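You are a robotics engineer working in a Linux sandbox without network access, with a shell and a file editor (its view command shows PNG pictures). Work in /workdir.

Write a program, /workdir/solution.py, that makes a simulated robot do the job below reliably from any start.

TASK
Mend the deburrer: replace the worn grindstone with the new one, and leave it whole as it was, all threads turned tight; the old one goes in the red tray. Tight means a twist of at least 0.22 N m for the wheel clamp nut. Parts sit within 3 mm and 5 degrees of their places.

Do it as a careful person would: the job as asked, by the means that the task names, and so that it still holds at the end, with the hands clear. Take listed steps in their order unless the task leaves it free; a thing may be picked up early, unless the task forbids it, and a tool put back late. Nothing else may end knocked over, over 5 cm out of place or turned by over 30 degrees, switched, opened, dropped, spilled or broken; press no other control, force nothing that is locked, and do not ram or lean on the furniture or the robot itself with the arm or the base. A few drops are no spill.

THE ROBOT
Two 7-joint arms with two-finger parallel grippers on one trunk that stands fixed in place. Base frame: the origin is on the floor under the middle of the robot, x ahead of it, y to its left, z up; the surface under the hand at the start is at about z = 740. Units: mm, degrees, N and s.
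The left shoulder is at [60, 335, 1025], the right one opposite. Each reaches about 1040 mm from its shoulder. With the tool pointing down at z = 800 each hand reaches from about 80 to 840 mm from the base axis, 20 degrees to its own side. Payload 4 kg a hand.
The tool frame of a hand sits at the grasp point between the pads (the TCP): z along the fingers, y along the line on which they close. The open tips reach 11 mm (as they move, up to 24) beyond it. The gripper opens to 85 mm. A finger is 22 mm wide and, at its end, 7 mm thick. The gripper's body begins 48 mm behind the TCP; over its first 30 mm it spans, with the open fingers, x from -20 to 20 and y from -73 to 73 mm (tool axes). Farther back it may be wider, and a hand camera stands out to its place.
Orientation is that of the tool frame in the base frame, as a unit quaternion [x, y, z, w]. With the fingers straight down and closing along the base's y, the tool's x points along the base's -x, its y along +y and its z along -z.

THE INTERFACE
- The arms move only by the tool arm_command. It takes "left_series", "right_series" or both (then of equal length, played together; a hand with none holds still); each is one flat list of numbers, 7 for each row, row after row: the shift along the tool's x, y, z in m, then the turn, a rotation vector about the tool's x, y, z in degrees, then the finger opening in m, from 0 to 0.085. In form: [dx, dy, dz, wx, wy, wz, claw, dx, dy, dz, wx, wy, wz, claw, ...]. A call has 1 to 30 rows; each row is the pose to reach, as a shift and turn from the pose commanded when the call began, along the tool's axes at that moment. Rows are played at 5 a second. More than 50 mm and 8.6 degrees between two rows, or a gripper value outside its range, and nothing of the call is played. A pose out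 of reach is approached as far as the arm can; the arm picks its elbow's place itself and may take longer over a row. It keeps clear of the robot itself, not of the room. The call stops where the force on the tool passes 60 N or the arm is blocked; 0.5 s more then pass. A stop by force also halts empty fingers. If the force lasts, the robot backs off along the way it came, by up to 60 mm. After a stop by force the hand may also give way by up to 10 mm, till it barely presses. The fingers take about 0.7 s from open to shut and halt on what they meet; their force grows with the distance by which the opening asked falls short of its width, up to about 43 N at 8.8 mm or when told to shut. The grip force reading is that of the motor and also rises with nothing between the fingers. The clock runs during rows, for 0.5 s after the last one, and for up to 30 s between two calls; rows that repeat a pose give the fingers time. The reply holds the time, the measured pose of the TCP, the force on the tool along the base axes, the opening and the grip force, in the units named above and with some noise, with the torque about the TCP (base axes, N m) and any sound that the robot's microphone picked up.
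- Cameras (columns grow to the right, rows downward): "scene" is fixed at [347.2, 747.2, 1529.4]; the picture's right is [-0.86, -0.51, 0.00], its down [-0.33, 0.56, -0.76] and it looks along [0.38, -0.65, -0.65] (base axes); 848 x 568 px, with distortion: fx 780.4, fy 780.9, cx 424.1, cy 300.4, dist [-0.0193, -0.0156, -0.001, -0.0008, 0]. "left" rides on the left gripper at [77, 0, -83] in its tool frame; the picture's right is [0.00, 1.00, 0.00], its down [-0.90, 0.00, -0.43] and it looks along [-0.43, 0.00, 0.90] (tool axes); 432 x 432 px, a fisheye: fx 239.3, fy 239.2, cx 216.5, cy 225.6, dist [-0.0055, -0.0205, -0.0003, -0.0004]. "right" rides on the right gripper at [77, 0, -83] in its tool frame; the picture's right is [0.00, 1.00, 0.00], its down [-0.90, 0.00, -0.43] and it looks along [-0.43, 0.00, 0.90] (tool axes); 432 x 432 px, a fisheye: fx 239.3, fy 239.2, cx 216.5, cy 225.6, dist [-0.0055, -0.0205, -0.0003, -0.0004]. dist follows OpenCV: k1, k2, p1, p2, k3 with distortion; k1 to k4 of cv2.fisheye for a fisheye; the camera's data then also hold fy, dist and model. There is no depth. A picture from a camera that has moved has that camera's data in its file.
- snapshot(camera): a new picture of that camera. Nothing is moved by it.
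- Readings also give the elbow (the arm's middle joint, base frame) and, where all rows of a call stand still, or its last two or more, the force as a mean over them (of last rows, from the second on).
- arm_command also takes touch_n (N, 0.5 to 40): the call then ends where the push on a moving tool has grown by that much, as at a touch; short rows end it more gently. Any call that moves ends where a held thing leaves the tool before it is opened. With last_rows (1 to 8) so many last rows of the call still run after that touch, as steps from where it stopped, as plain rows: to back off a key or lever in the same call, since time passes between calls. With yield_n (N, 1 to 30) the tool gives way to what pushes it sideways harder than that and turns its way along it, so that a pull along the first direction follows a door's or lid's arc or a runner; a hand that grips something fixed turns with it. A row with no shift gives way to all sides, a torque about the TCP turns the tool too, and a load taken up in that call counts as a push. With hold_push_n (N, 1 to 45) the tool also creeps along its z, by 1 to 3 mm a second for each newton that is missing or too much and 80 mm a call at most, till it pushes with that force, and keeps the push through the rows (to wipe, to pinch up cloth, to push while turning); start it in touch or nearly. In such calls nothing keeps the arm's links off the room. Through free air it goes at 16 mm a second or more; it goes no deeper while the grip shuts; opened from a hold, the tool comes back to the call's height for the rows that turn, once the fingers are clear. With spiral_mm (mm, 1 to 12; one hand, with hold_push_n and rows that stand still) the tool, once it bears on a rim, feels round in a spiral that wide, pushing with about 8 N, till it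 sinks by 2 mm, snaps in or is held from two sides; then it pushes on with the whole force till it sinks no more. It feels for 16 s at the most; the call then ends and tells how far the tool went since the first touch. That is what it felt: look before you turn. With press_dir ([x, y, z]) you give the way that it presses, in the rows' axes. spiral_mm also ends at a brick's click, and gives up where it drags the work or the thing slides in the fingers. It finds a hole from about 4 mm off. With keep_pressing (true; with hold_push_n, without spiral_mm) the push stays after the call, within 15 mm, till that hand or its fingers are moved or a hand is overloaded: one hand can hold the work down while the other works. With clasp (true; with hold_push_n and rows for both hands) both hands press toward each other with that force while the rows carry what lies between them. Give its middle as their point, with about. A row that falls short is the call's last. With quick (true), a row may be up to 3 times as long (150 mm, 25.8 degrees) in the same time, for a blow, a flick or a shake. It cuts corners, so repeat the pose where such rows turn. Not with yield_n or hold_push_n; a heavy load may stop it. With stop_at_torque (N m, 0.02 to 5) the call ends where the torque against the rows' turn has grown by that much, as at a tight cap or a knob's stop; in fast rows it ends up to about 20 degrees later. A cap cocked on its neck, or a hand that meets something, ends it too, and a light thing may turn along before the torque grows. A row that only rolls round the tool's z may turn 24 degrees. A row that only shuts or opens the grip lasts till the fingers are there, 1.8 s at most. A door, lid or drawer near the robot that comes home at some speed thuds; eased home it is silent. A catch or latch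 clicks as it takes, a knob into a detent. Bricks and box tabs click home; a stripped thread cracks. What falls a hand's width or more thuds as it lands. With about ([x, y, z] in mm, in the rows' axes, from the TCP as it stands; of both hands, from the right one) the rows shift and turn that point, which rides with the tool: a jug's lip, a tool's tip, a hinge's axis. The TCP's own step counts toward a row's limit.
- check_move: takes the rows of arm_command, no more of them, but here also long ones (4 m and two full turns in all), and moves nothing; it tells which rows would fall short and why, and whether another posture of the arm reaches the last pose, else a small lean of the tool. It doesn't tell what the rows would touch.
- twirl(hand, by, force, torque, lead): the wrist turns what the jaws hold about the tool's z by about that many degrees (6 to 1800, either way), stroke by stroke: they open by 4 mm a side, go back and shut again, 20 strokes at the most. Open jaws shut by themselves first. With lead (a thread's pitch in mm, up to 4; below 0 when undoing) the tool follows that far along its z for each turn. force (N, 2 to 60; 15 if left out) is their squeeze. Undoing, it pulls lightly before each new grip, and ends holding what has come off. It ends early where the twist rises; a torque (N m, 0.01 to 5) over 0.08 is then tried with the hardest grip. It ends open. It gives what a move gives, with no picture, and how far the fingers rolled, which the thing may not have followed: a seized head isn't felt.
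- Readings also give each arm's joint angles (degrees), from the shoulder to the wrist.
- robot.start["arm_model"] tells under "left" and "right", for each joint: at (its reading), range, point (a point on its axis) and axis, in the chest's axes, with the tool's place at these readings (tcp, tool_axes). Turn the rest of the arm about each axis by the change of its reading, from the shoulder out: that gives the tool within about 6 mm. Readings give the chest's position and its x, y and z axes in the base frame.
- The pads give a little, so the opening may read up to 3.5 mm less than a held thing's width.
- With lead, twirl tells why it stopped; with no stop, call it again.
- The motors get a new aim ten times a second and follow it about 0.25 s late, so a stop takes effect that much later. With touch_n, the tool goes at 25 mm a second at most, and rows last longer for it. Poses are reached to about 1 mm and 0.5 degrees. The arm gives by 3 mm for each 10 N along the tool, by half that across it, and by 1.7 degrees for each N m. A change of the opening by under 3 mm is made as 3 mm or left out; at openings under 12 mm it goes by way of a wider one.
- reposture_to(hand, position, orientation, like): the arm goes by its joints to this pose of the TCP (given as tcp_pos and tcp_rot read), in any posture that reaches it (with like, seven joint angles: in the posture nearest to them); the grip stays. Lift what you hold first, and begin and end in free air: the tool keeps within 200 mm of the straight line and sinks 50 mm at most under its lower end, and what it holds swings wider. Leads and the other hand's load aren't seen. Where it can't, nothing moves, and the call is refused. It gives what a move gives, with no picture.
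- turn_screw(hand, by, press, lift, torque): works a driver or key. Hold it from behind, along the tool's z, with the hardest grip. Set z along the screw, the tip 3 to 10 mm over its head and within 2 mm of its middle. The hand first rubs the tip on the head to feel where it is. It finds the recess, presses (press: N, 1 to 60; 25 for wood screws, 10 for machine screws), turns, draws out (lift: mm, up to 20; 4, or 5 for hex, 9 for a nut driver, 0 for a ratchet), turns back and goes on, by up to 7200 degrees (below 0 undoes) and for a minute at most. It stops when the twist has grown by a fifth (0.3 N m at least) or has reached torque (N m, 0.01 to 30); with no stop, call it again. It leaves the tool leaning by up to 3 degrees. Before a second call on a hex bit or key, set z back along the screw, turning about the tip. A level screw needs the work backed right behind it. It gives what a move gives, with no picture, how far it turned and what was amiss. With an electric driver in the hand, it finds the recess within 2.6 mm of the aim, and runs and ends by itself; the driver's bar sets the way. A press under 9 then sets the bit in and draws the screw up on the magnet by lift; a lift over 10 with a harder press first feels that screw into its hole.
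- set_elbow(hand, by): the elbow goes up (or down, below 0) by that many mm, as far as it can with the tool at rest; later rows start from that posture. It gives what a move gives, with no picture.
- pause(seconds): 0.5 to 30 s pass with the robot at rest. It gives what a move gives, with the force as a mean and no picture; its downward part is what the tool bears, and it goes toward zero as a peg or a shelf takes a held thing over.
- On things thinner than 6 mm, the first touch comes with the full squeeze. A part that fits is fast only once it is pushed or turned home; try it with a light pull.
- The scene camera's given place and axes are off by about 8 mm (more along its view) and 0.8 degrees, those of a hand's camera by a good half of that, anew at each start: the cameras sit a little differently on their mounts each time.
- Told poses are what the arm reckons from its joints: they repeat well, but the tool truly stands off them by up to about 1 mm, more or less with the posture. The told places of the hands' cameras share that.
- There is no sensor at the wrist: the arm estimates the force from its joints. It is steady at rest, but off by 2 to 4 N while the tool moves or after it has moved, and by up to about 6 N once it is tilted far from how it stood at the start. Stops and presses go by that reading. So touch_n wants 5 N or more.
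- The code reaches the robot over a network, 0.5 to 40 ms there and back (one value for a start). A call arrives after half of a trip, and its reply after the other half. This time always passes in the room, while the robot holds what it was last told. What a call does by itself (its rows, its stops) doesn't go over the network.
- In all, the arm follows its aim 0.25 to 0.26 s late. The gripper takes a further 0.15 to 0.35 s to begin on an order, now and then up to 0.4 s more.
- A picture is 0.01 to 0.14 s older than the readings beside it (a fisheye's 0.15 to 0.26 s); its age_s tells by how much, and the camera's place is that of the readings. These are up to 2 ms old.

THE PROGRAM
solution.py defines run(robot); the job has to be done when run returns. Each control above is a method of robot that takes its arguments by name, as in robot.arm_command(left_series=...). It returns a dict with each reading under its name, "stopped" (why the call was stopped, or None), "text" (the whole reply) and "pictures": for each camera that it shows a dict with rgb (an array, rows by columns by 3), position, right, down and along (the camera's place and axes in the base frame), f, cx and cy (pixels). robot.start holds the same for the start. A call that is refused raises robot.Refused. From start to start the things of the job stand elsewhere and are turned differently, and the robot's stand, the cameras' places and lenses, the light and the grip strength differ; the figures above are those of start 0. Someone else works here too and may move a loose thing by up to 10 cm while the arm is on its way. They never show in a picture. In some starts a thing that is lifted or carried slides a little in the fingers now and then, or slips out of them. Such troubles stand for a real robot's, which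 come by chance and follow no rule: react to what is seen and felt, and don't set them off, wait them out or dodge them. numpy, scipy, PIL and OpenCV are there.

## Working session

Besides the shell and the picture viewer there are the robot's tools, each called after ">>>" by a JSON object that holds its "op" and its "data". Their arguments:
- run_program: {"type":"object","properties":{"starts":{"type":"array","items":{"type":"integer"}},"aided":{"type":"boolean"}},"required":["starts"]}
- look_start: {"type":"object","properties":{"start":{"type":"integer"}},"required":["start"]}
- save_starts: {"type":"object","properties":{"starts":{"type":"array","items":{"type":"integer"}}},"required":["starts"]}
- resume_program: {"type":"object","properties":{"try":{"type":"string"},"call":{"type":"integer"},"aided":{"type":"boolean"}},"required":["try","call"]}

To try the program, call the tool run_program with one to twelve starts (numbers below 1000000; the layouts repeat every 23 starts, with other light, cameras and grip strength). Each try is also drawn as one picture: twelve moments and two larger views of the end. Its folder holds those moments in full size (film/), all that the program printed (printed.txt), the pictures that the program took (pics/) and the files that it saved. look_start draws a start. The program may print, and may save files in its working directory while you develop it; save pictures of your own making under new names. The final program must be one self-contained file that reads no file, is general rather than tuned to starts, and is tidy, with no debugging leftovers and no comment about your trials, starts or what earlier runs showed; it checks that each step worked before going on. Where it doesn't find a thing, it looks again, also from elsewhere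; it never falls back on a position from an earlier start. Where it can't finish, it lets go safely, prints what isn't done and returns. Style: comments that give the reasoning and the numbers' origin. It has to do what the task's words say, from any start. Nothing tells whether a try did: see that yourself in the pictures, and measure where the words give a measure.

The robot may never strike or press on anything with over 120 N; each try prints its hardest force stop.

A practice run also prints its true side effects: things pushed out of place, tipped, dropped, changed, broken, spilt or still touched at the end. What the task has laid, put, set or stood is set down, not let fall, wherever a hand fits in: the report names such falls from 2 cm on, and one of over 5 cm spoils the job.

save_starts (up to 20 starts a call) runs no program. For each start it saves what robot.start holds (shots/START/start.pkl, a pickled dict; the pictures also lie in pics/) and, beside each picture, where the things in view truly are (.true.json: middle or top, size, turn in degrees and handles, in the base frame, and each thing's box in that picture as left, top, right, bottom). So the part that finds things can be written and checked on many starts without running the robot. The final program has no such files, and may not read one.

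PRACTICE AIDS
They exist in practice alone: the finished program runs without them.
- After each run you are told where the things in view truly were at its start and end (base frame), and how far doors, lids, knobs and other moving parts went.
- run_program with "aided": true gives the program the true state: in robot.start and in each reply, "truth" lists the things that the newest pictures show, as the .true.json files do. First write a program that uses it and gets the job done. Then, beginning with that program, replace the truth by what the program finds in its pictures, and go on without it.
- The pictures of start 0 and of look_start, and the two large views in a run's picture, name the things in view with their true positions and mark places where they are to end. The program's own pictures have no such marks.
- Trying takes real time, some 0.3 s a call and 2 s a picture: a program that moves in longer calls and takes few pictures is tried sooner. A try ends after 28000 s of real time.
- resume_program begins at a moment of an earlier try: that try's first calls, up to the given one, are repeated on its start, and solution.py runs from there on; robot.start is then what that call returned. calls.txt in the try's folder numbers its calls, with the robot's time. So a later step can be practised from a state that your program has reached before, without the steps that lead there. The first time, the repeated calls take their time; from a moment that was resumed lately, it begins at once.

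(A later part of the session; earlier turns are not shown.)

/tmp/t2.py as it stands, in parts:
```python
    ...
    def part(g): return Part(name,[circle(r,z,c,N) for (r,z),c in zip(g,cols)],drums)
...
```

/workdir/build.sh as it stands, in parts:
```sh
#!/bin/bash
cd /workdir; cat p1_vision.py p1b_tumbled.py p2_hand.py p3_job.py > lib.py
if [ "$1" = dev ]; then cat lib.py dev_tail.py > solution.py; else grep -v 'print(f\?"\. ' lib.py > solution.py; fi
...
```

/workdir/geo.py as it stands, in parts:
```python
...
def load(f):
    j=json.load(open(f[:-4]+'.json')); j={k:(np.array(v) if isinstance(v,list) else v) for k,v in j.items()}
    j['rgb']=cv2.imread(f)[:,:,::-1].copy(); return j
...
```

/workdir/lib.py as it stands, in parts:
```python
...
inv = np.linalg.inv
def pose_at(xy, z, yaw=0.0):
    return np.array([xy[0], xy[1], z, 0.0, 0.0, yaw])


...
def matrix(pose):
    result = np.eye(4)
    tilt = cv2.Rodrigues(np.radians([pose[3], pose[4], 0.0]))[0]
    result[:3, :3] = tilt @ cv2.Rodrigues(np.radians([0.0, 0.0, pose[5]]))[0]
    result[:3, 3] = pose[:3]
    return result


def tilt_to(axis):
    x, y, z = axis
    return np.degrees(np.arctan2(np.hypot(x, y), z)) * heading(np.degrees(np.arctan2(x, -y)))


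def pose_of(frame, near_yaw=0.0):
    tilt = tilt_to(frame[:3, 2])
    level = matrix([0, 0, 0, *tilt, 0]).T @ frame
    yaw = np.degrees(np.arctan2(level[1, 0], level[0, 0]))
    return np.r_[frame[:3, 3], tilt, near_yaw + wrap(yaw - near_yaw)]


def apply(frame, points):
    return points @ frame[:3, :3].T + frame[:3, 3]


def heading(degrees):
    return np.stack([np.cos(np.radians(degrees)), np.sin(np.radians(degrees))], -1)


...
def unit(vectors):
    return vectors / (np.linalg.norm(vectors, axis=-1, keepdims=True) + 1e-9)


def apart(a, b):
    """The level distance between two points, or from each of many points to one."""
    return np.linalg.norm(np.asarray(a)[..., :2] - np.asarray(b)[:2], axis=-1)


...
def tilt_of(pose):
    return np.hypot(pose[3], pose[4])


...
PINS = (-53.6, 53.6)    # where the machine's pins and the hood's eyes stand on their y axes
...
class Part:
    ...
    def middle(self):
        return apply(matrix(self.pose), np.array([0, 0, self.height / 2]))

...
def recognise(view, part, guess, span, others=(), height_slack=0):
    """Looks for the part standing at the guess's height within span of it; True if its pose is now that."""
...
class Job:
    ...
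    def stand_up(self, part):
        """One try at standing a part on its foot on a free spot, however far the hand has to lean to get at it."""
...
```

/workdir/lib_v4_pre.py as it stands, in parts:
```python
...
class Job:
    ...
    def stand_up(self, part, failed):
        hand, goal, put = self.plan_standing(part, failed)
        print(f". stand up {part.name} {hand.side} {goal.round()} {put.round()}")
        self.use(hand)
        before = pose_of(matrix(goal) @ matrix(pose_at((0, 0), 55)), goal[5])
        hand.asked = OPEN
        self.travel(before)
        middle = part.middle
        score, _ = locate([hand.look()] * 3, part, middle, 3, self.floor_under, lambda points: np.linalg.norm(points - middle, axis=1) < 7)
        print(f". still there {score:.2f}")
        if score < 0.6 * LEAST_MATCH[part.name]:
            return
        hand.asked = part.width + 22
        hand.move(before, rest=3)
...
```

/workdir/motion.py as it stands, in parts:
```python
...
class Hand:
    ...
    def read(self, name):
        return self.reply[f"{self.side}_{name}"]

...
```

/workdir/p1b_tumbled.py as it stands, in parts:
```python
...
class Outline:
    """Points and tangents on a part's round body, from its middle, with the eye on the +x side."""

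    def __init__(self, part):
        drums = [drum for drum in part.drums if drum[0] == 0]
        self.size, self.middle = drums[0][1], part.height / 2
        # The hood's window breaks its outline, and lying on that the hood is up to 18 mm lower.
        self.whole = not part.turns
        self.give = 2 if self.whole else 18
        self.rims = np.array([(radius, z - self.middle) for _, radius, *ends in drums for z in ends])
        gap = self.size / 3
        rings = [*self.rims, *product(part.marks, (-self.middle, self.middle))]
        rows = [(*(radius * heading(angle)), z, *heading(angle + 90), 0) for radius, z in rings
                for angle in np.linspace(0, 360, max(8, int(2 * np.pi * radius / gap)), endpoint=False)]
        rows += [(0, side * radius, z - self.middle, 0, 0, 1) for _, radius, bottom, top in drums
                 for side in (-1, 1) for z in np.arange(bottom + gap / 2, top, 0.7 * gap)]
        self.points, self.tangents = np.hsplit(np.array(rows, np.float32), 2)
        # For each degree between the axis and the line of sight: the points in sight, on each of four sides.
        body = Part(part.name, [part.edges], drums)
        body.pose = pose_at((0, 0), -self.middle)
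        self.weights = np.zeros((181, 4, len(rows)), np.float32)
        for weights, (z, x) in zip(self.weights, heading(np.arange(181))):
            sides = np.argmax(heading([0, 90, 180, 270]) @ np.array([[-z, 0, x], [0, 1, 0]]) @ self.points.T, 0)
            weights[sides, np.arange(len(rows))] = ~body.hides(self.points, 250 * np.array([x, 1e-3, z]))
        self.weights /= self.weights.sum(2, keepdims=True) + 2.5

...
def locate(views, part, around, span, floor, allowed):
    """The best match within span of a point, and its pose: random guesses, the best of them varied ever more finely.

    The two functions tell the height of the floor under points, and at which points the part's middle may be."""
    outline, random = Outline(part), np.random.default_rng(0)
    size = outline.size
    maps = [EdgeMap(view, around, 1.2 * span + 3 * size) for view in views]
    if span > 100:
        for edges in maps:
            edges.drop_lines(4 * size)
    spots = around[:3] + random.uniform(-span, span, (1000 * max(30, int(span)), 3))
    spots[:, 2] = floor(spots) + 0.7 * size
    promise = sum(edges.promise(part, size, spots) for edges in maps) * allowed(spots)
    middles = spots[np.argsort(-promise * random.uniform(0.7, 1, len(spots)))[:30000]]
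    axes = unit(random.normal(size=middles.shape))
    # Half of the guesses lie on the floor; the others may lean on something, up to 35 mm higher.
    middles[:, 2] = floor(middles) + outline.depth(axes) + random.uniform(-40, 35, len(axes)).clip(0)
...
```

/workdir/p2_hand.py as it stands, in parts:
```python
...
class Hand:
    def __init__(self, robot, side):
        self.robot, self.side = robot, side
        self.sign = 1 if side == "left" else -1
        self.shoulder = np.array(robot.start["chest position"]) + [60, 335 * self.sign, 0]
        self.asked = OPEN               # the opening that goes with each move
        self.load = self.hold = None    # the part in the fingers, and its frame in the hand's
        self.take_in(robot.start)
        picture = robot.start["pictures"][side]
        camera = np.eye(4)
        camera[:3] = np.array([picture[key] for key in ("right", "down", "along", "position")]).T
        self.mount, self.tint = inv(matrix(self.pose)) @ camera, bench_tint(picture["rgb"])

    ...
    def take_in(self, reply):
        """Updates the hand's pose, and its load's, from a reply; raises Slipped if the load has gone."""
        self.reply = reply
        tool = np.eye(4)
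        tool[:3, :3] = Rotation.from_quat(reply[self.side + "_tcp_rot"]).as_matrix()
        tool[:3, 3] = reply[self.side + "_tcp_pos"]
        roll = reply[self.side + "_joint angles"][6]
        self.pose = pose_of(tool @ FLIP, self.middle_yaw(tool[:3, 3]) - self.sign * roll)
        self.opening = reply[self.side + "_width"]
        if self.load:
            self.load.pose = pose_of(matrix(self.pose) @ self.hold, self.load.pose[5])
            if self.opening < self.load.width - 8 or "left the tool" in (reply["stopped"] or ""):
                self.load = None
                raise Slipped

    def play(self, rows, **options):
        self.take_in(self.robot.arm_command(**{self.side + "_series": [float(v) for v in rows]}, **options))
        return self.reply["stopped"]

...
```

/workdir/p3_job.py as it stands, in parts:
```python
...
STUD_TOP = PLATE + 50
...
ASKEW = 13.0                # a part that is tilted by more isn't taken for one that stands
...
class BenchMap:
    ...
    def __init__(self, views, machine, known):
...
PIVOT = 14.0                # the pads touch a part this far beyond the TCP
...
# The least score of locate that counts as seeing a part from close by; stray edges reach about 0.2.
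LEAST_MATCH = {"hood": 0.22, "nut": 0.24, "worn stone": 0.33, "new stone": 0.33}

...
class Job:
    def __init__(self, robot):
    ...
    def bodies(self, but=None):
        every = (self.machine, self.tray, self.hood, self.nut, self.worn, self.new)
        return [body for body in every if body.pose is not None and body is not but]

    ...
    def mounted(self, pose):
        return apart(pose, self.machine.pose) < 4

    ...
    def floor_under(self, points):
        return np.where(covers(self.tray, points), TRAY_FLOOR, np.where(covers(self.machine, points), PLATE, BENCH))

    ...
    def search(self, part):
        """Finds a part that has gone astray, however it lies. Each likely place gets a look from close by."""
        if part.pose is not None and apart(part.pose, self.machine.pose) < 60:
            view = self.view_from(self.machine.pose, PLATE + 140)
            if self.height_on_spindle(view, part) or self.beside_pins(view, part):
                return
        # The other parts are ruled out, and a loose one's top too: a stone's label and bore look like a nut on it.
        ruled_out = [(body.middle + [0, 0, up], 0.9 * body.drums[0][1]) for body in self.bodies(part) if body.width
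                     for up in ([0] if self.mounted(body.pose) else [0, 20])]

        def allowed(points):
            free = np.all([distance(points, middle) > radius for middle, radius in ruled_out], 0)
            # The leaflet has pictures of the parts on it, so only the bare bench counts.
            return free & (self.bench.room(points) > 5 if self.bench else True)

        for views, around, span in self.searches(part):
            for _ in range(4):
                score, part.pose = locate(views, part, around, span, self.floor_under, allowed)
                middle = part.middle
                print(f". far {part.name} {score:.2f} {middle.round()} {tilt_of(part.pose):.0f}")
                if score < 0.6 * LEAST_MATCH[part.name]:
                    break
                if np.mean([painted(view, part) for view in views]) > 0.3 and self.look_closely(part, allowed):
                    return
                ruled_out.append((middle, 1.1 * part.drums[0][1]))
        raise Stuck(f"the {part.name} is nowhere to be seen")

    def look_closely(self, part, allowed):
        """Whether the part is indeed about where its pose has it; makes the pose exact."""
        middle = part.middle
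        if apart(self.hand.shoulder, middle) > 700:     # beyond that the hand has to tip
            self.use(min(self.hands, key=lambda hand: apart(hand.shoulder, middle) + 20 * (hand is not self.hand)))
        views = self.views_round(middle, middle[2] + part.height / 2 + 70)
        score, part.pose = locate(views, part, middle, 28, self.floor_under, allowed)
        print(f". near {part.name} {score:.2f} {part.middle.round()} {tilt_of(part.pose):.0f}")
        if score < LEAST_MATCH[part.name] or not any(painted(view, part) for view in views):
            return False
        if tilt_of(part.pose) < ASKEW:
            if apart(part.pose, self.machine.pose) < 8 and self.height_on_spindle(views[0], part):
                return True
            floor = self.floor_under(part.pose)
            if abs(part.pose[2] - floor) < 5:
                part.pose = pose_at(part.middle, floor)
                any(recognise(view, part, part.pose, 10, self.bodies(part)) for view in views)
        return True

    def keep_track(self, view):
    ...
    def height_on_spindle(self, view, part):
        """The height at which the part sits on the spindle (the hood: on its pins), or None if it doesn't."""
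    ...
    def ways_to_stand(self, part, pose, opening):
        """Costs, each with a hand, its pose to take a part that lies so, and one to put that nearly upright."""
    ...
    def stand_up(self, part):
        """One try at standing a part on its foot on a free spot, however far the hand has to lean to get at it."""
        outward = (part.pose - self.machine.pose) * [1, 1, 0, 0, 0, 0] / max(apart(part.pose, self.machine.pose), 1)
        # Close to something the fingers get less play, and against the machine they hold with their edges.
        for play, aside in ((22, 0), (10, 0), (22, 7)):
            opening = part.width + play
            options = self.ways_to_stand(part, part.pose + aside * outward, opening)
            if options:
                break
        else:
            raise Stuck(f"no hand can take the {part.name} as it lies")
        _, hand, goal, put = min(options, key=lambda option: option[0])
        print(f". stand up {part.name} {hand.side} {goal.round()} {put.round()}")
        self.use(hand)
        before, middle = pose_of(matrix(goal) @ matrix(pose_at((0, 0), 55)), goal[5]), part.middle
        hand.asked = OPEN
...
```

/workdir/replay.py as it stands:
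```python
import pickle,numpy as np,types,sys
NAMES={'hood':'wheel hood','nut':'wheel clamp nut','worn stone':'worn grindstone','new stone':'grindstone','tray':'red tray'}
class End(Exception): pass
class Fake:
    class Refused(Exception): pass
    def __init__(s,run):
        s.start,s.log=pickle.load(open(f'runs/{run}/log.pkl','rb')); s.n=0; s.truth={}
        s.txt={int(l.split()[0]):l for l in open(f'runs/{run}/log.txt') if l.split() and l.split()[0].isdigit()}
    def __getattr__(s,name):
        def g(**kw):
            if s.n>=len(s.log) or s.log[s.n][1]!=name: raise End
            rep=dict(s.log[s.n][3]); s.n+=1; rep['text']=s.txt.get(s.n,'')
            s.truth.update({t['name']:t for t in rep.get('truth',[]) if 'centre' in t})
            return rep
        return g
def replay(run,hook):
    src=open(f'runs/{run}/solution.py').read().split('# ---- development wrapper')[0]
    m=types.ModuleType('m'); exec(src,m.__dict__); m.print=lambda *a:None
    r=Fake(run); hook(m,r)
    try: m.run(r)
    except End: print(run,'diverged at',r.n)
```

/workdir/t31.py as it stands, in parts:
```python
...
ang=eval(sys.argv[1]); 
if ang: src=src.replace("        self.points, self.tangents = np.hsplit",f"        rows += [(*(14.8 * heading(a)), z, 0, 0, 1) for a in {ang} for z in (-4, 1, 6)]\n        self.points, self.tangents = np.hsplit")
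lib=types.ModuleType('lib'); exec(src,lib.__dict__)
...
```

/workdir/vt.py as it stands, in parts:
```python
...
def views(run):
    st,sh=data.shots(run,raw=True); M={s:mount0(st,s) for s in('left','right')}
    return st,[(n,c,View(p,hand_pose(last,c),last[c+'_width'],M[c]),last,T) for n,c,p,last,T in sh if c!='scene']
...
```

```bash
cd /workdir && tail -c +29001 p3_job.py
```

```text
.pose - self.machine.pose) * [1, 1, 0, 0, 0, 0] / max(apart(part.pose, self.machine.pose), 1)
        # Close to something the fingers get less play, and against the machine they hold with their edges.
        for play, aside in ((22, 0), (10, 0), (22, 7)):
            opening = part.width + play
            options = self.ways_to_stand(part, part.pose + aside * outward, opening)
            if options:
                break
        else:
            raise Stuck(f"no hand can take the {part.name} as it lies")
        _, hand, goal, put = min(options, key=lambda option: option[0])
        print(f". stand up {part.name} {hand.side} {goal.round()} {put.round()}")
        self.use(hand)
        before, middle = pose_of(matrix(goal) @ matrix(pose_at((0, 0), 55)), goal[5]), part.middle
        hand.asked = OPEN
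        self.travel(before)
        score, _ = locate([hand.look()] * 3, part, middle, 3, self.floor_under, lambda at: distance(at, middle) < 7)
        print(f". still there {score:.2f}")
        if score < 0.6 * LEAST_MATCH[part.name]:
            self.note_failure()
            return
        hand.asked = opening
        hand.move(before, rest=3)
        hand.move(goal, step=5, touch_n=10)
        if distance(goal, hand.pose) < 6:
            hand.set_fingers(0)
        print(f". got {(hand.pose - goal).round(1)} {hand.opening}")
        if not -6 < hand.opening - part.width < 9:      # the nut's flange is 6 mm wider than its body
            self.note_failure()
            hand.set_fingers(opening)
            hand.move(before, step=10)
            return
        hand.load, hand.hold = part, inv(matrix(hand.pose)) @ matrix(part.pose)
        # The plate overhangs the machine's sides by 5 mm.
        if hand.move(raised(hand.pose, 45) + 2 * aside * outward, step=5, touch_n=25):
            self.note_failure()
            hand.move(goal, step=4, touch_n=8)
        else:
            self.travel(raised(put, 45), margin=35)     # the hood's eyes may point any way
            hand.rise(put[2] - 7 - hand.pose[2], step=4, touch_n=8)
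        hand.let_go(part.width + 22)
        hand.rise(HOVER, step=12)

    def close_on(self, part):
        hand = self.hand
        hand.set_fingers(0)
        # The pads give, so the opening may read up to 3.5 mm less than the part is wide.
        if not -4.5 < hand.opening - part.width < 2.5:
            self.note_failure()
            hand.set_fingers(part.width + 22)
            raise Slipped
        hand.load, hand.hold = part, inv(matrix(hand.pose)) @ matrix(part.pose)

    def see_in_hand(self, view):
        """Measures how the part sits in the fingers: it may have slid down, tipped or rolled between the pads."""
        hand, part = self.hand, self.hand.load
        held = View(view.lens, np.zeros(6), view.opening, view.mount, view.tint)   # in the hand's frame
        spins = (0, -5, 5, -10, 10) if part.turns else (0,)
        part.pose = pose_of(hand.hold)
        # One picture tells depth poorly, so a slide has to match clearly better than no change.
        best_share = fit([held], [part], [1, 1, 0, 0, 0, 2 * bool(part.turns)]) + 0.16
        best = part.pose
        print(f". in hand {part.name} {best_share - 0.16:.2f} {(best - pose_of(hand.hold)).round(1)}")
        for drop, tip, spin in product((0, 4, 8), (0, -8, 8), spins):
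            slide = matrix([0, 0, -PIVOT - drop, 0, tip, 0]) @ matrix(pose_at((0, 0), PIVOT))
            part.pose = pose_of(slide @ hand.hold @ matrix(pose_at((0, 0), 0, spin)))
            share = fit([held], [part], [6, 1, 3, 0.5, 5, 3 * bool(part.turns)], reaches=(8, 5, 3, 2, 1.5))
            if share > best_share:
                best_share, best = share + 0.01, part.pose
                print(f". slid {part.name} {share:.2f} {(best - pose_of(hand.hold)).round(1)}")
        hand.hold = matrix(best)
        part.pose = pose_of(view.hand @ hand.hold)

    def take(self, part, target):
        self.reach_for(part, target)
        hand = self.hand
        if part is self.nut and self.mounted(part.pose):
            self.unscrew()
        else:
            self.close_on(part)
            self.see_in_hand(hand.look())
        # Straight up, until the foot is off the spindle or the pins. A part that catches is put back.
        taken_at = hand.pose
        clear = STUD_TOP + 14 if self.mounted(part.pose) else max(part.pose[2] + 20, CARRY)
        if hand.rise(clear - part.pose[2], step=5, touch_n=25):
            self.note_failure()
            hand.move(taken_at, step=4, touch_n=8)
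            hand.let_go(part.width + 22)
            raise Slipped
        view = hand.look()
        self.see_in_hand(view)
        self.keep_track(view)

    def turn_nut(self, way):
        """Takes a new grip on the nut and turns it by one stroke: up for way 1, down for -1."""
        hand, nut = self.hand, self.nut
        begin = hand.middle_yaw(nut.pose) - 20 * hand.sign - way * STROKE / 2
        hand.roll(begin - hand.pose[5])
        hand.settle(pose_at(self.machine.pose, nut.pose[2] + nut.grip, begin))
        self.close_on(nut)
        hand.rise(way * CLIMB)      # the arm's give takes this up until the nut has followed
        hand.roll(way * STROKE)

    def unscrew(self):
        """A light pull ends each stroke, and lifts the nut once its thread has ended: after 8 of them."""
        hand, nut = self.hand, self.nut
        pull = 4.0      # the arm gives 3 mm for 10 N, so this pulls with about 13 N
        for _ in range(16):
            foot = nut.pose[2]
            self.turn_nut(1)
            hand.rise(pull, step=2, rest=2)
            print(f". stroke {nut.pose[2] - foot:.1f} {hand.reply[hand.side + '_force']}")
            if nut.pose[2] - foot > CLIMB + 0.6 * pull:
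                return
            hand.let_go(nut.width + 14)
            nut.pose = self.on_spindle(min(foot + CLIMB, NUT_SEAT + THREAD))
        raise Stuck("the nut doesn't come off")

    # ------------------------------------------------------------ putting down

    def carry(self, target, height):
        """Carries the part upright to that height over the target; False if this grip can't put it there."""
        hand, part = self.hand, self.hand.load
        grip = pose_of(inv(hand.hold))
        spins = [grip[5]] if part is self.hood and self.mounted(target) else SPINS
        lean = -(heading(grip[5] + 90) @ grip[3:5])
        options = []
        for cost, goal in self.hand_poses(hand, part, target, spins, lean, hull(part.width + 16)).values():
            # The hood is kept facing as it belongs, so that one grip brings it back.
            turn = wrap(goal[5] - grip[5] - target[5]) if part is self.hood else (goal[5] - hand.pose[5]) / 3
            options.append((cost + abs(turn) / 3, goal))
        if not options:
            return False
        goal = min(options, key=lambda option: option[0])[1]
        turned = pose_at(target, target[2] + height, goal[5] - grip[5])
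        self.travel(pose_of(matrix(turned) @ inv(hand.hold), goal[5]))
        return True

    def lower(self, z):
        """Lowers the part until it bears; returns how far over z its foot then is."""
        hand, part = self.hand, self.hand.load
        # The force reading wanders by 2 to 4 N, so a touch is 8 N; that is 2.5 mm of the arm's give.
        hand.rise(z - 4 - part.pose[2], step=4, rest=0, touch_n=8)
        return part.pose[2] - z

    def release(self, z):
        hand, part = self.hand, self.hand.load
        part.pose[2:5] = z, 0, 0
        hand.let_go(part.width + 16)
        hand.asked = part.width + 22
        hand.rise(HOVER + 3, step=12)
        hand.asked = OPEN

    def set_down(self, target):
        """Sets the part down on the bench or in the tray; True if it is then seen to stand there."""
        hand, part = self.hand, self.hand.load
        if not self.carry(target, CARRY - target[2]):
            return False
        self.see_in_hand(hand.look())
        for _ in range(3):      # the wandering reading may tell of a touch too soon
            if abs(self.lower(target[2])) < 2.5:
                break
        print(f". down {part.name} {part.pose[2] - target[2]:.1f}")
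        self.release(target[2])
        return self.see_again(hand.look(), part, 30)

    def free_spot(self, part):
        """The bare spot nearest to the machine with room for the part, and 110 mm for the hand round it."""
        spots = self.bench.grid[::4, ::4].reshape(-1, 3)
        room = self.bench.room(spots)
        for body in self.bodies(part):
            size = {"machine": 95, "tray": 80, "hood": 55}.get(body.name, 30)
            room = np.minimum(room, apart(spots, body.pose) - size)
        reach = apart(spots, self.hand.shoulder)
        cost = apart(spots, self.machine.pose) + 0.3 * reach + 4 * (110 - room).clip(0)
        cost += 5 * (330 - reach).clip(0) + 5 * (reach - 640).clip(0)       # where an upright hand works well
        cost += 3 * (self.machine.pose[1] - 90 - spots[:, 1]).clip(0)       # farther right, the elbow nears the lamp
        return pose_at(spots[cost.argmin()], BENCH, self.machine.pose[5])

    def line_up(self, height):
        """Brings the part's foot to that height over the spindle, by what the camera shows of both."""
        hand, part = self.hand, self.hand.load
        for _ in range(6):
            view = hand.look()
            self.see_in_hand(view)
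            self.sight_machine(view)
            over = self.on_spindle(height)
            over[5] = part.pose[5] + (wrap(over[5] - part.pose[5]) if part is self.hood else 0)
            miss = part.pose - over
            print(". miss", miss.round(2))
            # The bores catch from 1.5 mm off, the hood's eyes from 1 degree. A move misses by about 0.5 mm.
            if np.hypot(*miss[:2]) < 0.6 and abs(miss[2]) < 2 and tilt_of(miss) < 1 and abs(miss[5]) < 0.5:
                return
            goal = pose_of(matrix(over) @ inv(hand.hold), hand.pose[5])
            hand.follow([np.r_[goal[:2], max(goal[2], hand.pose[2]), goal[3:]], goal], step=6, touch_n=10)

    def mount(self, target, entry):
        """Lowers the part over the spindle or the pins, whose tops are at the entry height; True if it went home."""
        hand, part = self.hand, self.hand.load
        if not self.carry(target, STUD_TOP + 14 - target[2]):
            return False
        for _ in range(4):
            self.line_up(entry + 6)
            gap = self.lower(target[2])
            print(f". mount {part.name} {gap:.1f}")
            if gap > 2:     # it bears on a rim
                hand.follow([], rest=3, hold_push_n=10, spiral_mm=4)
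                gap = part.pose[2] - target[2]
                if gap > 2:
                    gap = self.lower(target[2])
                print(f". spiral {part.name} {gap:.1f}")
            if gap < 3.5:
                part.pose[:2] = self.machine.pose[:2]
                self.release(target[2])
                z = self.height_on_spindle(hand.look(), part)
                return z is not None and abs(z - target[2]) < 2
            hand.rise(entry + 8 - part.pose[2], step=5)
        return False

    # ------------------------------------------------------------ the steps

    def bring(self, part, target, put):
        """Takes the part and puts it at the target. A part that slips away is looked for and taken again.

        One that can't be put there as it is held is set down for a new grip, or for the other hand."""
        self.failed = []
        plan = self.plan(part, target())
        if plan:
            self.use(plan[0])
        # The way is looked over first, since parts are carried low.
        middle = (part.pose[:2] + target()[:2]) / 2
        self.keep_track(self.view_from(middle - 40 * heading(self.hand.bearing(middle)), BENCH + 250))
        for _ in range(8):
            try:
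                self.take(part, target)
                if put(target()):
                    return
                if self.hand.load and self.set_down(self.free_spot(part)):
                    continue
            except Slipped:
                print(f"The {part.name} slipped; looking for it.")
            if self.hand.load:
                break
            self.search(part)
        raise Stuck(f"the {part.name} doesn't get to its place")

    def lay_aside(self, part):
        self.bring(part, lambda: self.free_spot(part), self.set_down)

    def put_on(self, part, z, entry):
        self.bring(part, lambda: self.on_spindle(z), lambda target: self.mount(target, entry))

    def in_tray(self, view):
        """Whether the picture shows the worn stone standing in the tray."""
        self.spot_tray(view)
        return self.see_again(view, self.worn, 30) is not None and covers(self.tray, self.worn.pose)

    def discard(self):
        def in_the_middle():
            return pose_at(self.tray.pose, TRAY_FLOOR)

        def put(target):
            if not self.carry(target, 70):
                return False
            self.spot_tray(self.hand.look())    # it may have been moved meanwhile
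            print(". tray", (self.tray.pose - target).round(1))
            return self.set_down(in_the_middle()) and self.in_tray(self.view_from(self.tray.pose, BENCH + 170))

        self.bring(self.worn, in_the_middle, put)

    def fit_nut(self):
        """A nut that doesn't run down or get tight is taken off and put on anew."""
        for _ in range(3):
            self.put_on(self.nut, NUT_SEAT + THREAD, STUD_TOP)
            tight = self.tighten()
            self.hand.rise(HOVER)
            if tight:
                return
            self.search(self.nut)
        raise Stuck("the nut doesn't get tight")

    def tighten(self):
        """Runs the nut down till the fingers slip on it, which even a weak grip does only at about 0.4 N m."""
        if tilt_of(self.hand.pose) > 3:
            self.reach_for(self.nut, lambda: self.nut.pose)
        hand, nut = self.hand, self.nut
        hand.asked = nut.width + 14
        for _ in range(14):
            seated, slipped = nut.pose[2] < NUT_SEAT + 0.6, False
            try:
                self.turn_nut(-1)
            except Slipped:
                print("The nut slipped; looking for it.")
                slipped = True
            hand.let_go(nut.width + 14)
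            foot = self.height_on_spindle(hand.look(), nut)
            if foot is None:
                if slipped:
                    return False
                nut.pose = self.on_spindle(max(nut.pose[2], NUT_SEAT))
            elif seated and not slipped and foot < NUT_SEAT + 1.2 and self.holds_twist():
                return True
        return False

    def holds_twist(self):
        """Whether the nut stands 0.3 N m: the 0.22 asked for, and some for the wrist's rough reading."""
        hand = self.hand
        hand.roll(hand.middle_yaw(self.nut.pose) - hand.pose[5])
        for _ in range(3):
            hand.settle(pose_at(self.machine.pose, NUT_SEAT + self.nut.grip, hand.pose[5]))
            hand.take_in(hand.robot.twirl(hand=hand.side, by=45, force=25, torque=0.3))
            if "rose to the torque" in hand.reply["text"]:
                return True
        return False

    def finish(self):
        """Takes the hands clear. The right one waits beside the tray and sees whether the stone is still in it."""
        self.withdraw()
        self.hand = self.hands[0]
        if not self.in_tray(self.hand.look()):
            print(". not seen in tray")
            self.find_tray()
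            self.search(self.worn)
            if not covers(self.tray, self.worn.pose):
                self.discard()
            self.withdraw()

    def give_up(self):
        """Sets down whatever is held, on a free spot or else where it is, and takes the hand clear."""
        hand = self.hand
        with suppress(Slipped, Stuck, hand.robot.Refused):
            if hand.load:
                self.set_down(self.free_spot(hand.load))
        with suppress(Slipped, Stuck, hand.robot.Refused):
            if hand.load:
                self.lower(BENCH)
        hand.let_go(OPEN)
        hand.rise(max(BENCH + 260 - hand.pose[2], 0))

    def steps(self):
        return [("look the bench over", self.survey),
                ("take the hood off", lambda: self.lay_aside(self.hood)),
                ("take the nut off", lambda: self.lay_aside(self.nut)),
                ("put the worn stone in the tray", self.discard),
                ("fit the new stone", lambda: self.put_on(self.new, STONE_SEAT, STUD_TOP)),
                ("put the nut on and tighten it", self.fit_nut),
                ("put the hood back", lambda: self.put_on(self.hood, PLATE, PIN_TOP)),
                ("check the tray and take the hands clear", self.finish)]


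def run(robot):
    job = Job(robot)
    steps = job.steps()
    for number, (name, step) in enumerate(steps):
        try:
            step()
            print(". done", name)
        except Exception as trouble:    # whatever the trouble is, nothing may stay in the fingers
            print(f"Stopped: {trouble!r}. Not done: {', '.join(name for name, _ in steps[number:])}.")
            job.give_up()
            return
    print("The deburrer has its new stone and is whole again; the worn stone lies in the tray.")
```

```bash
cd /workdir && python3 - <<'EOF'
import re
def sub(path, old, new):
    s = open(path).read()
    assert s.count(old) == 1, (path, old, s.count(old))
    open(path, 'w').write(s.replace(old, new))

# --- outline with knurls
sub('p1b_tumbled.py', '''    def __init__(self, part):
        drums =''', '''    def __init__(self, part, close):
        drums =''')
sub('p1b_tumbled.py', '''        self.points, self.tangents = np.hsplit''', '''        if close and part.name == "nut":    # its knurls show from close by
            rows += [(*(14.8 * heading(angle)), z, 0, 0, 1) for angle in (-40, -13, 13, 40) for z in (-4, 1, 6)]
        self.points, self.tangents = np.hsplit''')
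sub('p1b_tumbled.py', '''    outline, random = Outline(part), np.random.default_rng(0)
''', '''    close = span <= 100
    outline, random = Outline(part, close), np.random.default_rng(0)
''')
sub('p1b_tumbled.py', '''    if span > 100:
''', '''    if not close:
''')

# --- slip threshold per grip
sub('p2_hand.py', '''        self.load = self.hold = None    # the part in the fingers, and its frame in the hand's
''', '''        self.load = self.hold = None    # the part in the fingers, and its frame in the hand's
        self.narrowest = 0              # at a smaller opening that part is gone
''')
sub('p2_hand.py', '''self.opening < self.load.width - 8 or''', '''self.opening < self.narrowest or''')
sub('p2_hand.py', '''    def play(self, rows''', '''    def note_grip(self, part, narrowest):
        self.load, self.hold, self.narrowest = part, inv(matrix(self.pose)) @ matrix(part.pose), narrowest

    def play(self, rows''')
sub('p3_job.py', '''            raise Slipped
        hand.load, hand.hold = part, inv(matrix(hand.pose)) @ matrix(part.pose)
''', '''            raise Slipped
        hand.note_grip(part, part.width - 8)
''')
sub('p3_job.py', '''        outward = (part.pose - self.machine.pose) * [1, 1, 0, 0, 0, 0] / max(apart(part.pose, self.machine.pose), 1)
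        # Close to something the fingers get less play, and against the machine they hold with their edges.
        for play, aside in ((22, 0), (10, 0), (22, 7)):
            opening = part.width + play
            options = self.ways_to_stand(part, part.pose + aside * outward, opening)
''', '''        middle = part.middle
        outward = np.r_[unit(middle[:2] - self.machine.pose[:2]), 0, 0, 0, 0]
        # Close to something the fingers get less play. With still less room, a small part is taken as if it stood
        # and only brought into the open; against the machine, the fingers hold it with their edges.
        stages = [(part.pose, 22, 0), (part.pose, 10, 0)]
        if part is not self.hood:
            as_if = pose_at(middle, max(self.floor_under(middle), middle[2] + PIVOT - part.grip))
            stages += [(as_if, 24, 0), (as_if, 24, 7)]
        for pose, play, aside in stages:
            opening = part.width + play
            options = self.ways_to_stand(part, pose + aside * outward, opening)
''')
sub('p3_job.py', '''        before, middle = pose_of(matrix(goal) @ matrix(pose_at((0, 0), 55)), goal[5]), part.middle
''', '''        before = pose_of(matrix(goal) @ matrix(pose_at((0, 0), 55)), goal[5])
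''')
sub('p3_job.py', '''        if not -6 < hand.opening - part.width < 9:      # the nut's flange is 6 mm wider than its body
''', '''        # No part is under 20 mm thick, and the nut's flange is 6 mm wider than its body.
        if not 12 < hand.opening < part.width + 9:
''')
sub('p3_job.py', '''        hand.load, hand.hold = part, inv(matrix(hand.pose)) @ matrix(part.pose)
        # The plate''', '''        hand.note_grip(part, 12)
        # The plate''')
sub('p3_job.py', '''"nut": 0.24,''', '''"nut": 0.22,''')
sub('p3_job.py', '''                     for up in ([0] if self.mounted(body.pose) else [0, 20])]
''', '''                     for up in ([0] if self.mounted(body.pose) else [0, 20])]
        if part is not self.hood:   # so does each of the hood's eyes
            ruled_out += [(apply(matrix(self.hood.pose), np.array([0, y, 7])), 16) for y in PINS]
''')
sub('p3_job.py', '''        if tilt_of(part.pose) < ASKEW:
            if apart(part.pose, self.machine.pose) < 8 and self.height_on_spindle(views[0], part):
                return True
            floor = self.floor_under(part.pose)
            if abs(part.pose[2] - floor) < 5:
                part.pose = pose_at(part.middle, floor)
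                any(recognise(view, part, part.pose, 10, self.bodies(part)) for view in views)
        return True
''', '''        if apart(part.middle, self.machine.pose) < 8 and part.middle[2] < STUD_TOP + 3:
            if any(self.height_on_spindle(view, part) for view in views):
                return True
            if part is self.nut:    # what looks like it there is the bare stud
                return False
        floor = self.floor_under(part.pose)
        if tilt_of(part.pose) < ASKEW and abs(part.pose[2] - floor) < 5:
            part.pose = pose_at(part.middle, floor)
            any(recognise(view, part, part.pose, 10, self.bodies(part)) for view in views)
        return True
''')
EOF
./build.sh dev; cat t28.py; cat t31.py; cat dev_tail.py; cat dropper2.py
```

```text
1671 solution.py
# offline: can a nut/stone that hugs the machine be taken?
import pickle, numpy as np, types
from replay import *
import lib
keep={}
def hook(m,r):
    old=m.Job.give_up
    def g(self): keep['job']=self; raise End
    m.Job.give_up=g
replay('035_start239',hook)
old=keep['job']
job=lib.Job(old.hands[0].robot)
for k in ('machine','tray','hood','nut','worn','new'): getattr(job,k).pose=getattr(old,k).pose
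job.bench=old.bench; job.bench.__class__=lib.BenchMap
for a,b in zip(job.hands,old.hands): a.pose,a.mount=b.pose,b.mount
print([ (b.name,b.pose.round()) for b in job.bodies()])
m=job.machine.pose
for name,part in (('nut',job.nut),):
  for d in ([-88,-37],[-95,0],[-88,0],[-88,60],[-88,-60],[35,98],[-50,98],[93,0],[93,40],[40,-98],[-40,-98]):
    part.pose=lib.pose_at(m[:2]+d,740)
    pl=job.plan(part,job.on_spindle(853))
    s=''
    if not pl:
        for op,a in ((part.width+22,0),(part.width+10,0),(part.width+22,7)):
            o=job.ways_to_stand(part,part.pose+a*np.r_[np.array(d)/np.hypot(*d),0,0,0,0],op,[])
            if o:
                c,h,g,p=min(o,key=lambda o:o[0]); s=f'{op} {c:.0f} {h.side} {g.round()} {p.round()}'; break
    print(name,d,pl and (pl[0].side,pl[1].round()),s)
import pickle,sys,numpy as np,types
from multiprocessing import Pool
src=open('lib.py').read()
ang=eval(sys.argv[1]); 
if ang: src=src.replace("        self.points, self.tangents = np.hsplit",f"        rows += [(*(14.8 * heading(a)), z, 0, 0, 1) for a in {ang} for z in (-4, 1, 6)]\n        self.points, self.tangents = np.hsplit")
lib=types.ModuleType('lib'); exec(src,lib.__dict__)
D=pickle.load(open('nutnear.pkl','rb'))
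def one(i):
    d=D[i]; job=lib.Job.__new__(lib.Job); job.machine,job.tray=lib.make_machine(),lib.make_tray(); job.machine.pose,job.tray.pose=d['mach'],d['tray']
    nut=lib.make_nut(); views=[lib.View(*v) for v in d['views']]
    s,nut.pose=lib.locate(views,nut,d['far'],28,job.floor_under,lambda p:np.ones(len(p),bool))
    t=d['truth']
    return s,d['run'],t is not None,round(lib.tilt_of(nut.pose)),t and t[1],t and round(np.linalg.norm(t[0]-nut.middle),1),any(lib.painted(v,nut) for v in views),nut.middle.round().tolist()
with Pool(2) as p: R=p.map(one,range(len(D)))
T=sorted(r for r in R if r[2]); F=sorted((r for r in R if not r[2] and r[6]),reverse=True)
print('lying true',[(round(float(r[0]),2),r[3]-r[4],float(r[5])) for r in T if 60<r[4]<130])
print('other true',[(round(float(r[0]),2),r[3]-r[4],float(r[5])) for r in T if not 60<r[4]<130][:8])
print('false lying',[(round(float(r[0]),2),r[3],r[7]) for r in F if 25<r[3]<150][:6])
print('false upright',[(round(float(r[0]),2),r[3],r[7]) for r in F if r[3]<=25][:8])


# ---- development wrapper: logs every call
import pickle as _pickle
class _Proxy:
    def __init__(s, robot):
        s._r = robot; s.start = robot.start; s.Refused = robot.Refused; s.log = []; s.n = 0; s.lines = []
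    def __getattr__(s, name):
        f = getattr(s._r, name)
        def g(**kw):
            rep = f(**kw); s.n += 1
            side = kw.get('hand') or kw.get('camera') or ('left' if 'left_series' in kw else 'right' if 'right_series' in kw else None)
            s.log.append((s.n, name, kw, {k: v for k, v in rep.items() if k not in ('text',)}))
            tr = ' '.join(f"{t['name'][:12]}{[round(x) for x in t['centre']]}y{t['yaw']:.0f}t{t['tilt']}" for t in rep.get('truth', []) if 'centre' in t and 'leaflet' not in t['name'])
            if side in ('left', 'right') and name != 'check_move' and side + '_tcp_pos' in rep:
                T = np.eye(4); T[:3, :3] = Rotation.from_quat(rep[side + '_tcp_rot']).as_matrix(); e = pose_of(T @ FLIP)[3:]
                opt = {k: v for k, v in kw.items() if 'series' not in k and k not in ('hand', 'camera')}
                extra = [l for l in rep['text'].split('\n') if not l.startswith(('left_', 'right_', 'chest', 'clock', 'right joints', 'left joints', 'taken'))]
                s.lines.append(f"{s.n} {rep['clock']} {name[:5]} {side[0]} {rep[side+'_tcp_pos']} {np.round(e,1).tolist()} F{rep[side+'_force']} w{rep[side+'_width']} e{[round(x) for x in rep[side+'_elbow']]} j7={rep[side+'_joint angles'][6]} {opt or ''} {extra or ''} | {tr}")
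            elif name == 'snapshot':
                s.lines.append(f"{s.n} snap {side} | " + tr)
            return rep
        return g
_run = run
def run(robot):
    p = _Proxy(robot)
    import builtins
    np.set_printoptions(suppress=True, linewidth=200)
    def _print(*a):
        s = ' '.join(map(str, a)); p.lines.append('>> ' + s); builtins.print(p.n, s) if not s.startswith('.') else None
    globals()['print'] = _print
    try:
        _run(p)
    finally:
        open('log.txt', 'w').write('\n'.join(p.lines) + '\n')
        _pickle.dump((p.start, p.log), open('log.pkl', 'wb'))


# dev: lets each part go once per step, at a random point of its normal carry
_S = dict(armed=False, done=set(), step=0, rng=None)
_carry, _play, _bring = Job.carry, Hand.play, Job.bring
def _bring2(self, *a):
    _S['step'] += 1
    if _S['rng'] is None: _S['rng'] = np.random.default_rng(int(abs(self.hand.robot.start["left_tcp_pos"][0]) * 10))
    return _bring(self, *a)
def _carry2(self, target, height):
    _S['armed'] = _S['step'] not in _S['done']
    try: return _carry(self, target, height)
    finally: _S['armed'] = False
def _play2(self, rows, **o):
    if not (_S['armed'] and self.load and len(rows) >= 35): return _play(self, rows, **o)
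    _S['armed'] = False; _S['done'].add(_S['step'])
    r = np.array(rows, float).reshape(-1, 7); k = _S['rng'].integers(0, len(r) - 3)
    r = r[:k + 4]; r[k:, 6] = min(self.load.width + 40, 85) / 1000
    name = self.load.name
    try: _play(self, r.ravel(), **o)
    except Slipped: pass
    print("dropping", name, k, len(rows) // 7)
    self.load = None; self.asked = r[-1, 6] * 1000
    raise Slipped
Job.bring, Job.carry, Hand.play = _bring2, _carry2, _play2
```

```bash
cd /workdir && cat > t32.py <<'EOF'
# offline: can a lying nut/stone near the machine or the tray be taken?
import pickle, numpy as np, types, sys
from replay import *
import lib
keep={}
def hook(m,r):
    old=m.Job.give_up
    def g(self): keep['job']=self; raise End
    m.Job.give_up=g
replay(sys.argv[1],hook)
old=keep['job']
job=lib.Job(old.hands[0].robot)
for k in ('machine','tray','hood','nut','worn','new'): getattr(job,k).pose=getattr(old,k).pose
job.bench=old.bench; job.bench.__class__=lib.BenchMap
for a,b in zip(job.hands,old.hands): a.pose,a.mount=b.pose,b.mount
print([ (b.name,b.pose.round()) for b in job.bodies()])
class Done(Exception): pass
def trial(part):
    calls=[]
    ways=lib.Job.ways_to_stand
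    def w(p,pose,op):
        o=ways(job,p,pose,op); calls.append(len(o))
        if o:
            c,h,g,put=min(o,key=lambda o:o[0]); raise Done(f'stage {len(calls)} {c:.0f} {h.side} {g.round()} {put.round()}')
        return o
    job.ways_to_stand=w
    try: job.stand_up(part)
    except Done as e: return str(e)
    except lib.Stuck as e: return 'STUCK'
print('as was',trial(job.nut))
m=job.machine.pose; t=job.tray.pose
def lie(part,xy,az,r):
    axis=np.r_[lib.heading(az),0]; part.pose=np.r_[np.r_[xy,740+r]-10*axis,lib.tilt_to(axis),0]
for name,xy in [('front',m[:2]+[-88,0]),('front',m[:2]+[-100,40]),('left',m[:2]+[45,100]),('right',m[:2]+[-45,-100]),('back',m[:2]+[95,0])]+[('tray%d'%a,lib.apply(lib.matrix(t),np.r_[lib.heading(a)*[77,92],0])[:2]) for a in (0,90,180,270)]:
    for az in (0,90):
        lie(job.nut,xy,az,16); print(name,xy.round(),az,trial(job.nut),flush=True)
EOF
time python3 t32.py 042_start299 2>&1 | grep -v '^\. ' | tail -24
```

```text
042_start299 diverged at 312
[('machine', array([655.,  10., 810.,   0.,   0.,  -0.])), ('tray', array([ 651., -230.,  740.,    0.,    0.,    0.])), ('hood', array([488., 130., 740.,   0.,   0.,  -0.])), ('nut', array([ 518.,  -24.,  759., -102.,   -3.,    0.], dtype=float32)), ('worn stone', array([ 651., -230.,  744.,    0.,    0.,   14.])), ('new stone', array([655.,  10., 824.,   0.,   0.,  -0.]))]
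as was stage 3 -82 left [518. -14. 771.  -0.   0. -15.] [455. -30. 772.  -0.   0. -15.]
front [567.  10.] 0 stage 1 184 left [552.  10. 767.  -0. -40. 180.] [464. -21. 768. -42.  43.  45.]
front [567.  10.] 90 stage 4 -55 left [558.  10. 770.   0. -10.   0.] [453. -30. 772.  -0. -10.  -0.]
front [555.  50.] 0 stage 1 85 left [561.  50. 770.  -0. -10. 180.] [464. -21. 768. -42.  43.  45.]
front [555.  50.] 90 stage 3 -63 left [553.  50. 770.   0. -10.   0.] [453. -30. 772.  -0. -10.  -0.]
left [700. 110.] 0 stage 3 -43 left [700. 110. 770.  -0.   0.  90.] [455. -30. 772.  -0.   0.  -0.]
left [700. 110.] 90 stage 1 -8 left [700. 127. 767. -40.  -0.  90.] [450. -35. 770.  21. -21.  45.]
right [610. -90.] 0 stage 3 -41 left [610. -90. 770.  -0.   0.  90.] [455. -30. 772.  -0.   0.  -0.]
right [610. -90.] 90 stage 3 -41 left [610. -90. 770.  -0.   0.  90.] [455. -30. 772.  -0.   0.  -0.]
back [750.  10.] 0 STUCK
back [750.  10.] 90 STUCK
tray0 [ 728. -230.] 0 stage 1 62 right [ 736. -230.  770.   -0.    0. -180.] [ 449.  -20.  768.  -52.  -30. -240.]
tray0 [ 728. -230.] 90 stage 3 -21 right [ 728. -230.  770.   -0.    0. -180.] [455. -30. 772.  -0.   0.  -0.]
tray90 [ 651. -138.] 0 stage 3 -34 right [ 651. -138.  770.   -0.    0.  -90.] [455. -30. 772.  -0.   0.  -0.]
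tray90 [ 651. -138.] 90 stage 1 61 right [ 651. -123.  768.  -30.   -0. -270.] [452. -24. 770. -26. -15. -60.]
tray180 [ 574. -230.] 0 stage 1 201 right [ 559. -230.  767.   -0.  -40. -180.] [ 449.  -20.  768.  -52.  -30. -240.]
tray180 [ 574. -230.] 90 stage 3 -21 right [ 574. -230.  770.   -0.    0. -180.] [ 455.  -30.  772.   -0.    0. -165.]
tray270 [ 651. -322.] 0 stage 3 -35 right [ 651. -322.  770.   -0.    0.  -90.] [455. -30. 772.  -0.   0.  -0.]
tray270 [ 651. -322.] 90 stage 3 -35 right [ 651. -322.  770.   -0.    0.  -90.] [455. -30. 772.  -0.   0.  -0.]
real	2m38.641s
user	2m45.542s
sys	0m1.631s
```

>>> {"op": "run_program", "data": {"starts": [299,300], "aided": true}}

```text
start 299: the program ran to its end; ended at 680 s after 387 calls; force stops 0; side effects: none; picture: runs/043_start299/film.png
truly, at the start (base frame, mm): grindstone middle [669.0, 295.0, 750.0], turned 14.0 degrees; wheel hood middle [655.0, 10.0, 853.0], turned -90.0 degrees; wheel clamp nut middle [655.0, 10.0, 854.0], turned -90.0 degrees; worn grindstone middle [655.0, 10.0, 834.0], turned -90.0 degrees; red tray top [650.0, -230.0, 744.0], turned -90.0 degrees
truly, at the end (base frame, mm): grindstone middle [655.0, 10.0, 834.0], turned 25.0 degrees; wheel hood middle [655.0, 10.0, 853.0], turned -90.0 degrees; wheel clamp nut middle [655.0, 10.0, 854.0], turned -115.0 degrees; worn grindstone middle [650.0, -230.0, 754.0], turned -75.0 degrees; red tray top [650.0, -230.0, 744.0], turned -90.0 degrees; red tray middle [650.0, -230.0, 755.0], turned -90.0 degrees
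199 The new stone slipped; looking for it.
387 The deburrer has its new stone and is whole again; the worn stone lies in the tray.

start 300: the program ran to its end; ended at 960 s after 553 calls; force stops 0; side effects: none; picture: runs/043_start300/film.png
truly, at the start (base frame, mm): grindstone middle [652.0, 229.0, 750.0], turned -43.0 degrees; wheel hood middle [655.0, 10.0, 853.0], turned -90.0 degrees; wheel clamp nut middle [655.0, 10.0, 854.0], turned -90.0 degrees; worn grindstone middle [655.0, 10.0, 834.0], turned -90.0 degrees; red tray top [650.0, -230.0, 744.0], turned -90.0 degrees
truly, at the end (base frame, mm): grindstone middle [655.0, 9.0, 834.0], turned -6.0 degrees; wheel hood middle [656.0, 9.0, 853.0], turned -90.0 degrees; wheel clamp nut middle [655.0, 10.0, 854.0], turned -87.0 degrees; worn grindstone middle [654.0, -230.0, 754.0], turned -75.0 degrees; red tray top [650.0, -230.0, 744.0], turned -90.0 degrees; red tray middle [650.0, -230.0, 755.0], turned -90.0 degrees
61 The hood slipped; looking for it.
75 The hood slipped; looking for it.
282 The new stone slipped; looking for it.
320 The new stone slipped; looking for it.
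364 The nut slipped; looking for it.
508 The hood slipped; looking for it.
553 The deburrer has its new stone and is whole again; the worn stone lies in the tray.
```

```bash
cd /workdir && grep -n '>>' runs/043_start300/log.txt | awk -F: '$1>400 && $1<640' | grep -v 'machine\|miss' | cut -c1-150 | head -70
```

```text
403:>> . again nut [ 0.4 -0.2  0.   0.   0.   0. ]
406:>> . in hand nut 0.98 [-0.2  0.2  0.   0.   0.   0. ]
409:>> . in hand nut 0.92 [-0. -0.  0.  0.  0.  0.]
412:>> . in hand nut 0.96 [-0. -0.  0.  0.  0.  0.]
417:>> . in hand nut 0.96 [-0. -0.  0.  0.  0.  0.]
421:>> . mount nut 0.1
426:>> . on spindle nut 0.87 0.79 853.7 True
430:>> . on spindle nut 0.94 0.91 853.0 True
435:>> . on spindle nut 0.90 0.88 853.4 True
444:>> . on spindle nut 0.87 0.86 852.5 True
453:>> . on spindle nut 0.83 0.82 851.2 True
462:>> . on spindle nut 0.83 0.86 850.0 True
471:>> . on spindle nut 0.83 0.85 849.1 True
480:>> . on spindle nut 0.88 0.87 847.8 True
489:>> . on spindle nut 0.87 0.80 846.7 True
498:>> . on spindle nut 0.79 0.58 846.0 True
507:>> . on spindle nut 0.83 0.70 844.5 True
516:>> . on spindle nut 0.92 0.84 844.6 True
522:>> . done put the nut on and tighten it
527:>> . again hood [-0.3  0.5  0.   0.   0.  -0. ]
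531:>> . again hood [ 0.1 -0.   0.   0.   0.  -0.2]
534:>> . in hand hood 0.72 [-0.2  0.3  0.   0.   0.  -0. ]
537:>> . in hand hood 0.72 [-0.1 -0.   0.   0.   0.  -0. ]
539:>> The hood slipped; looking for it.
546:>> . far hood 0.58 [466. 119. 784.] 1
553:>> . near hood 0.54 [465. 118. 783.] 3
556:>> . again hood [-0.3  0.4  0.   0.   0.   0.1]
560:>> . again hood [ 0.1 -0.   0.   0.   0.  -0.3]
563:>> . in hand hood 0.68 [-0.  -0.3  0.   0.   0.   0.1]
566:>> . in hand hood 0.70 [-0.1  0.   0.   0.   0.  -0.1]
569:>> . in hand hood 0.72 [ 0. -0.  0.  0.  0. -0.]
574:>> . in hand hood 0.68 [0.1 0.  0.  0.  0.  0. ]
578:>> . mount hood -0.3
583:>> . on spindle hood 0.73 0.70 810.1 True
584:>> . done put the hood back
587:>> . again worn stone [-0.3 -0.3  0.   0.   0.   0. ]
588:>> . done check the tray and take the hands clear
589:>> The deburrer has its new stone and is whole again; the worn stone lies in the tray.
```

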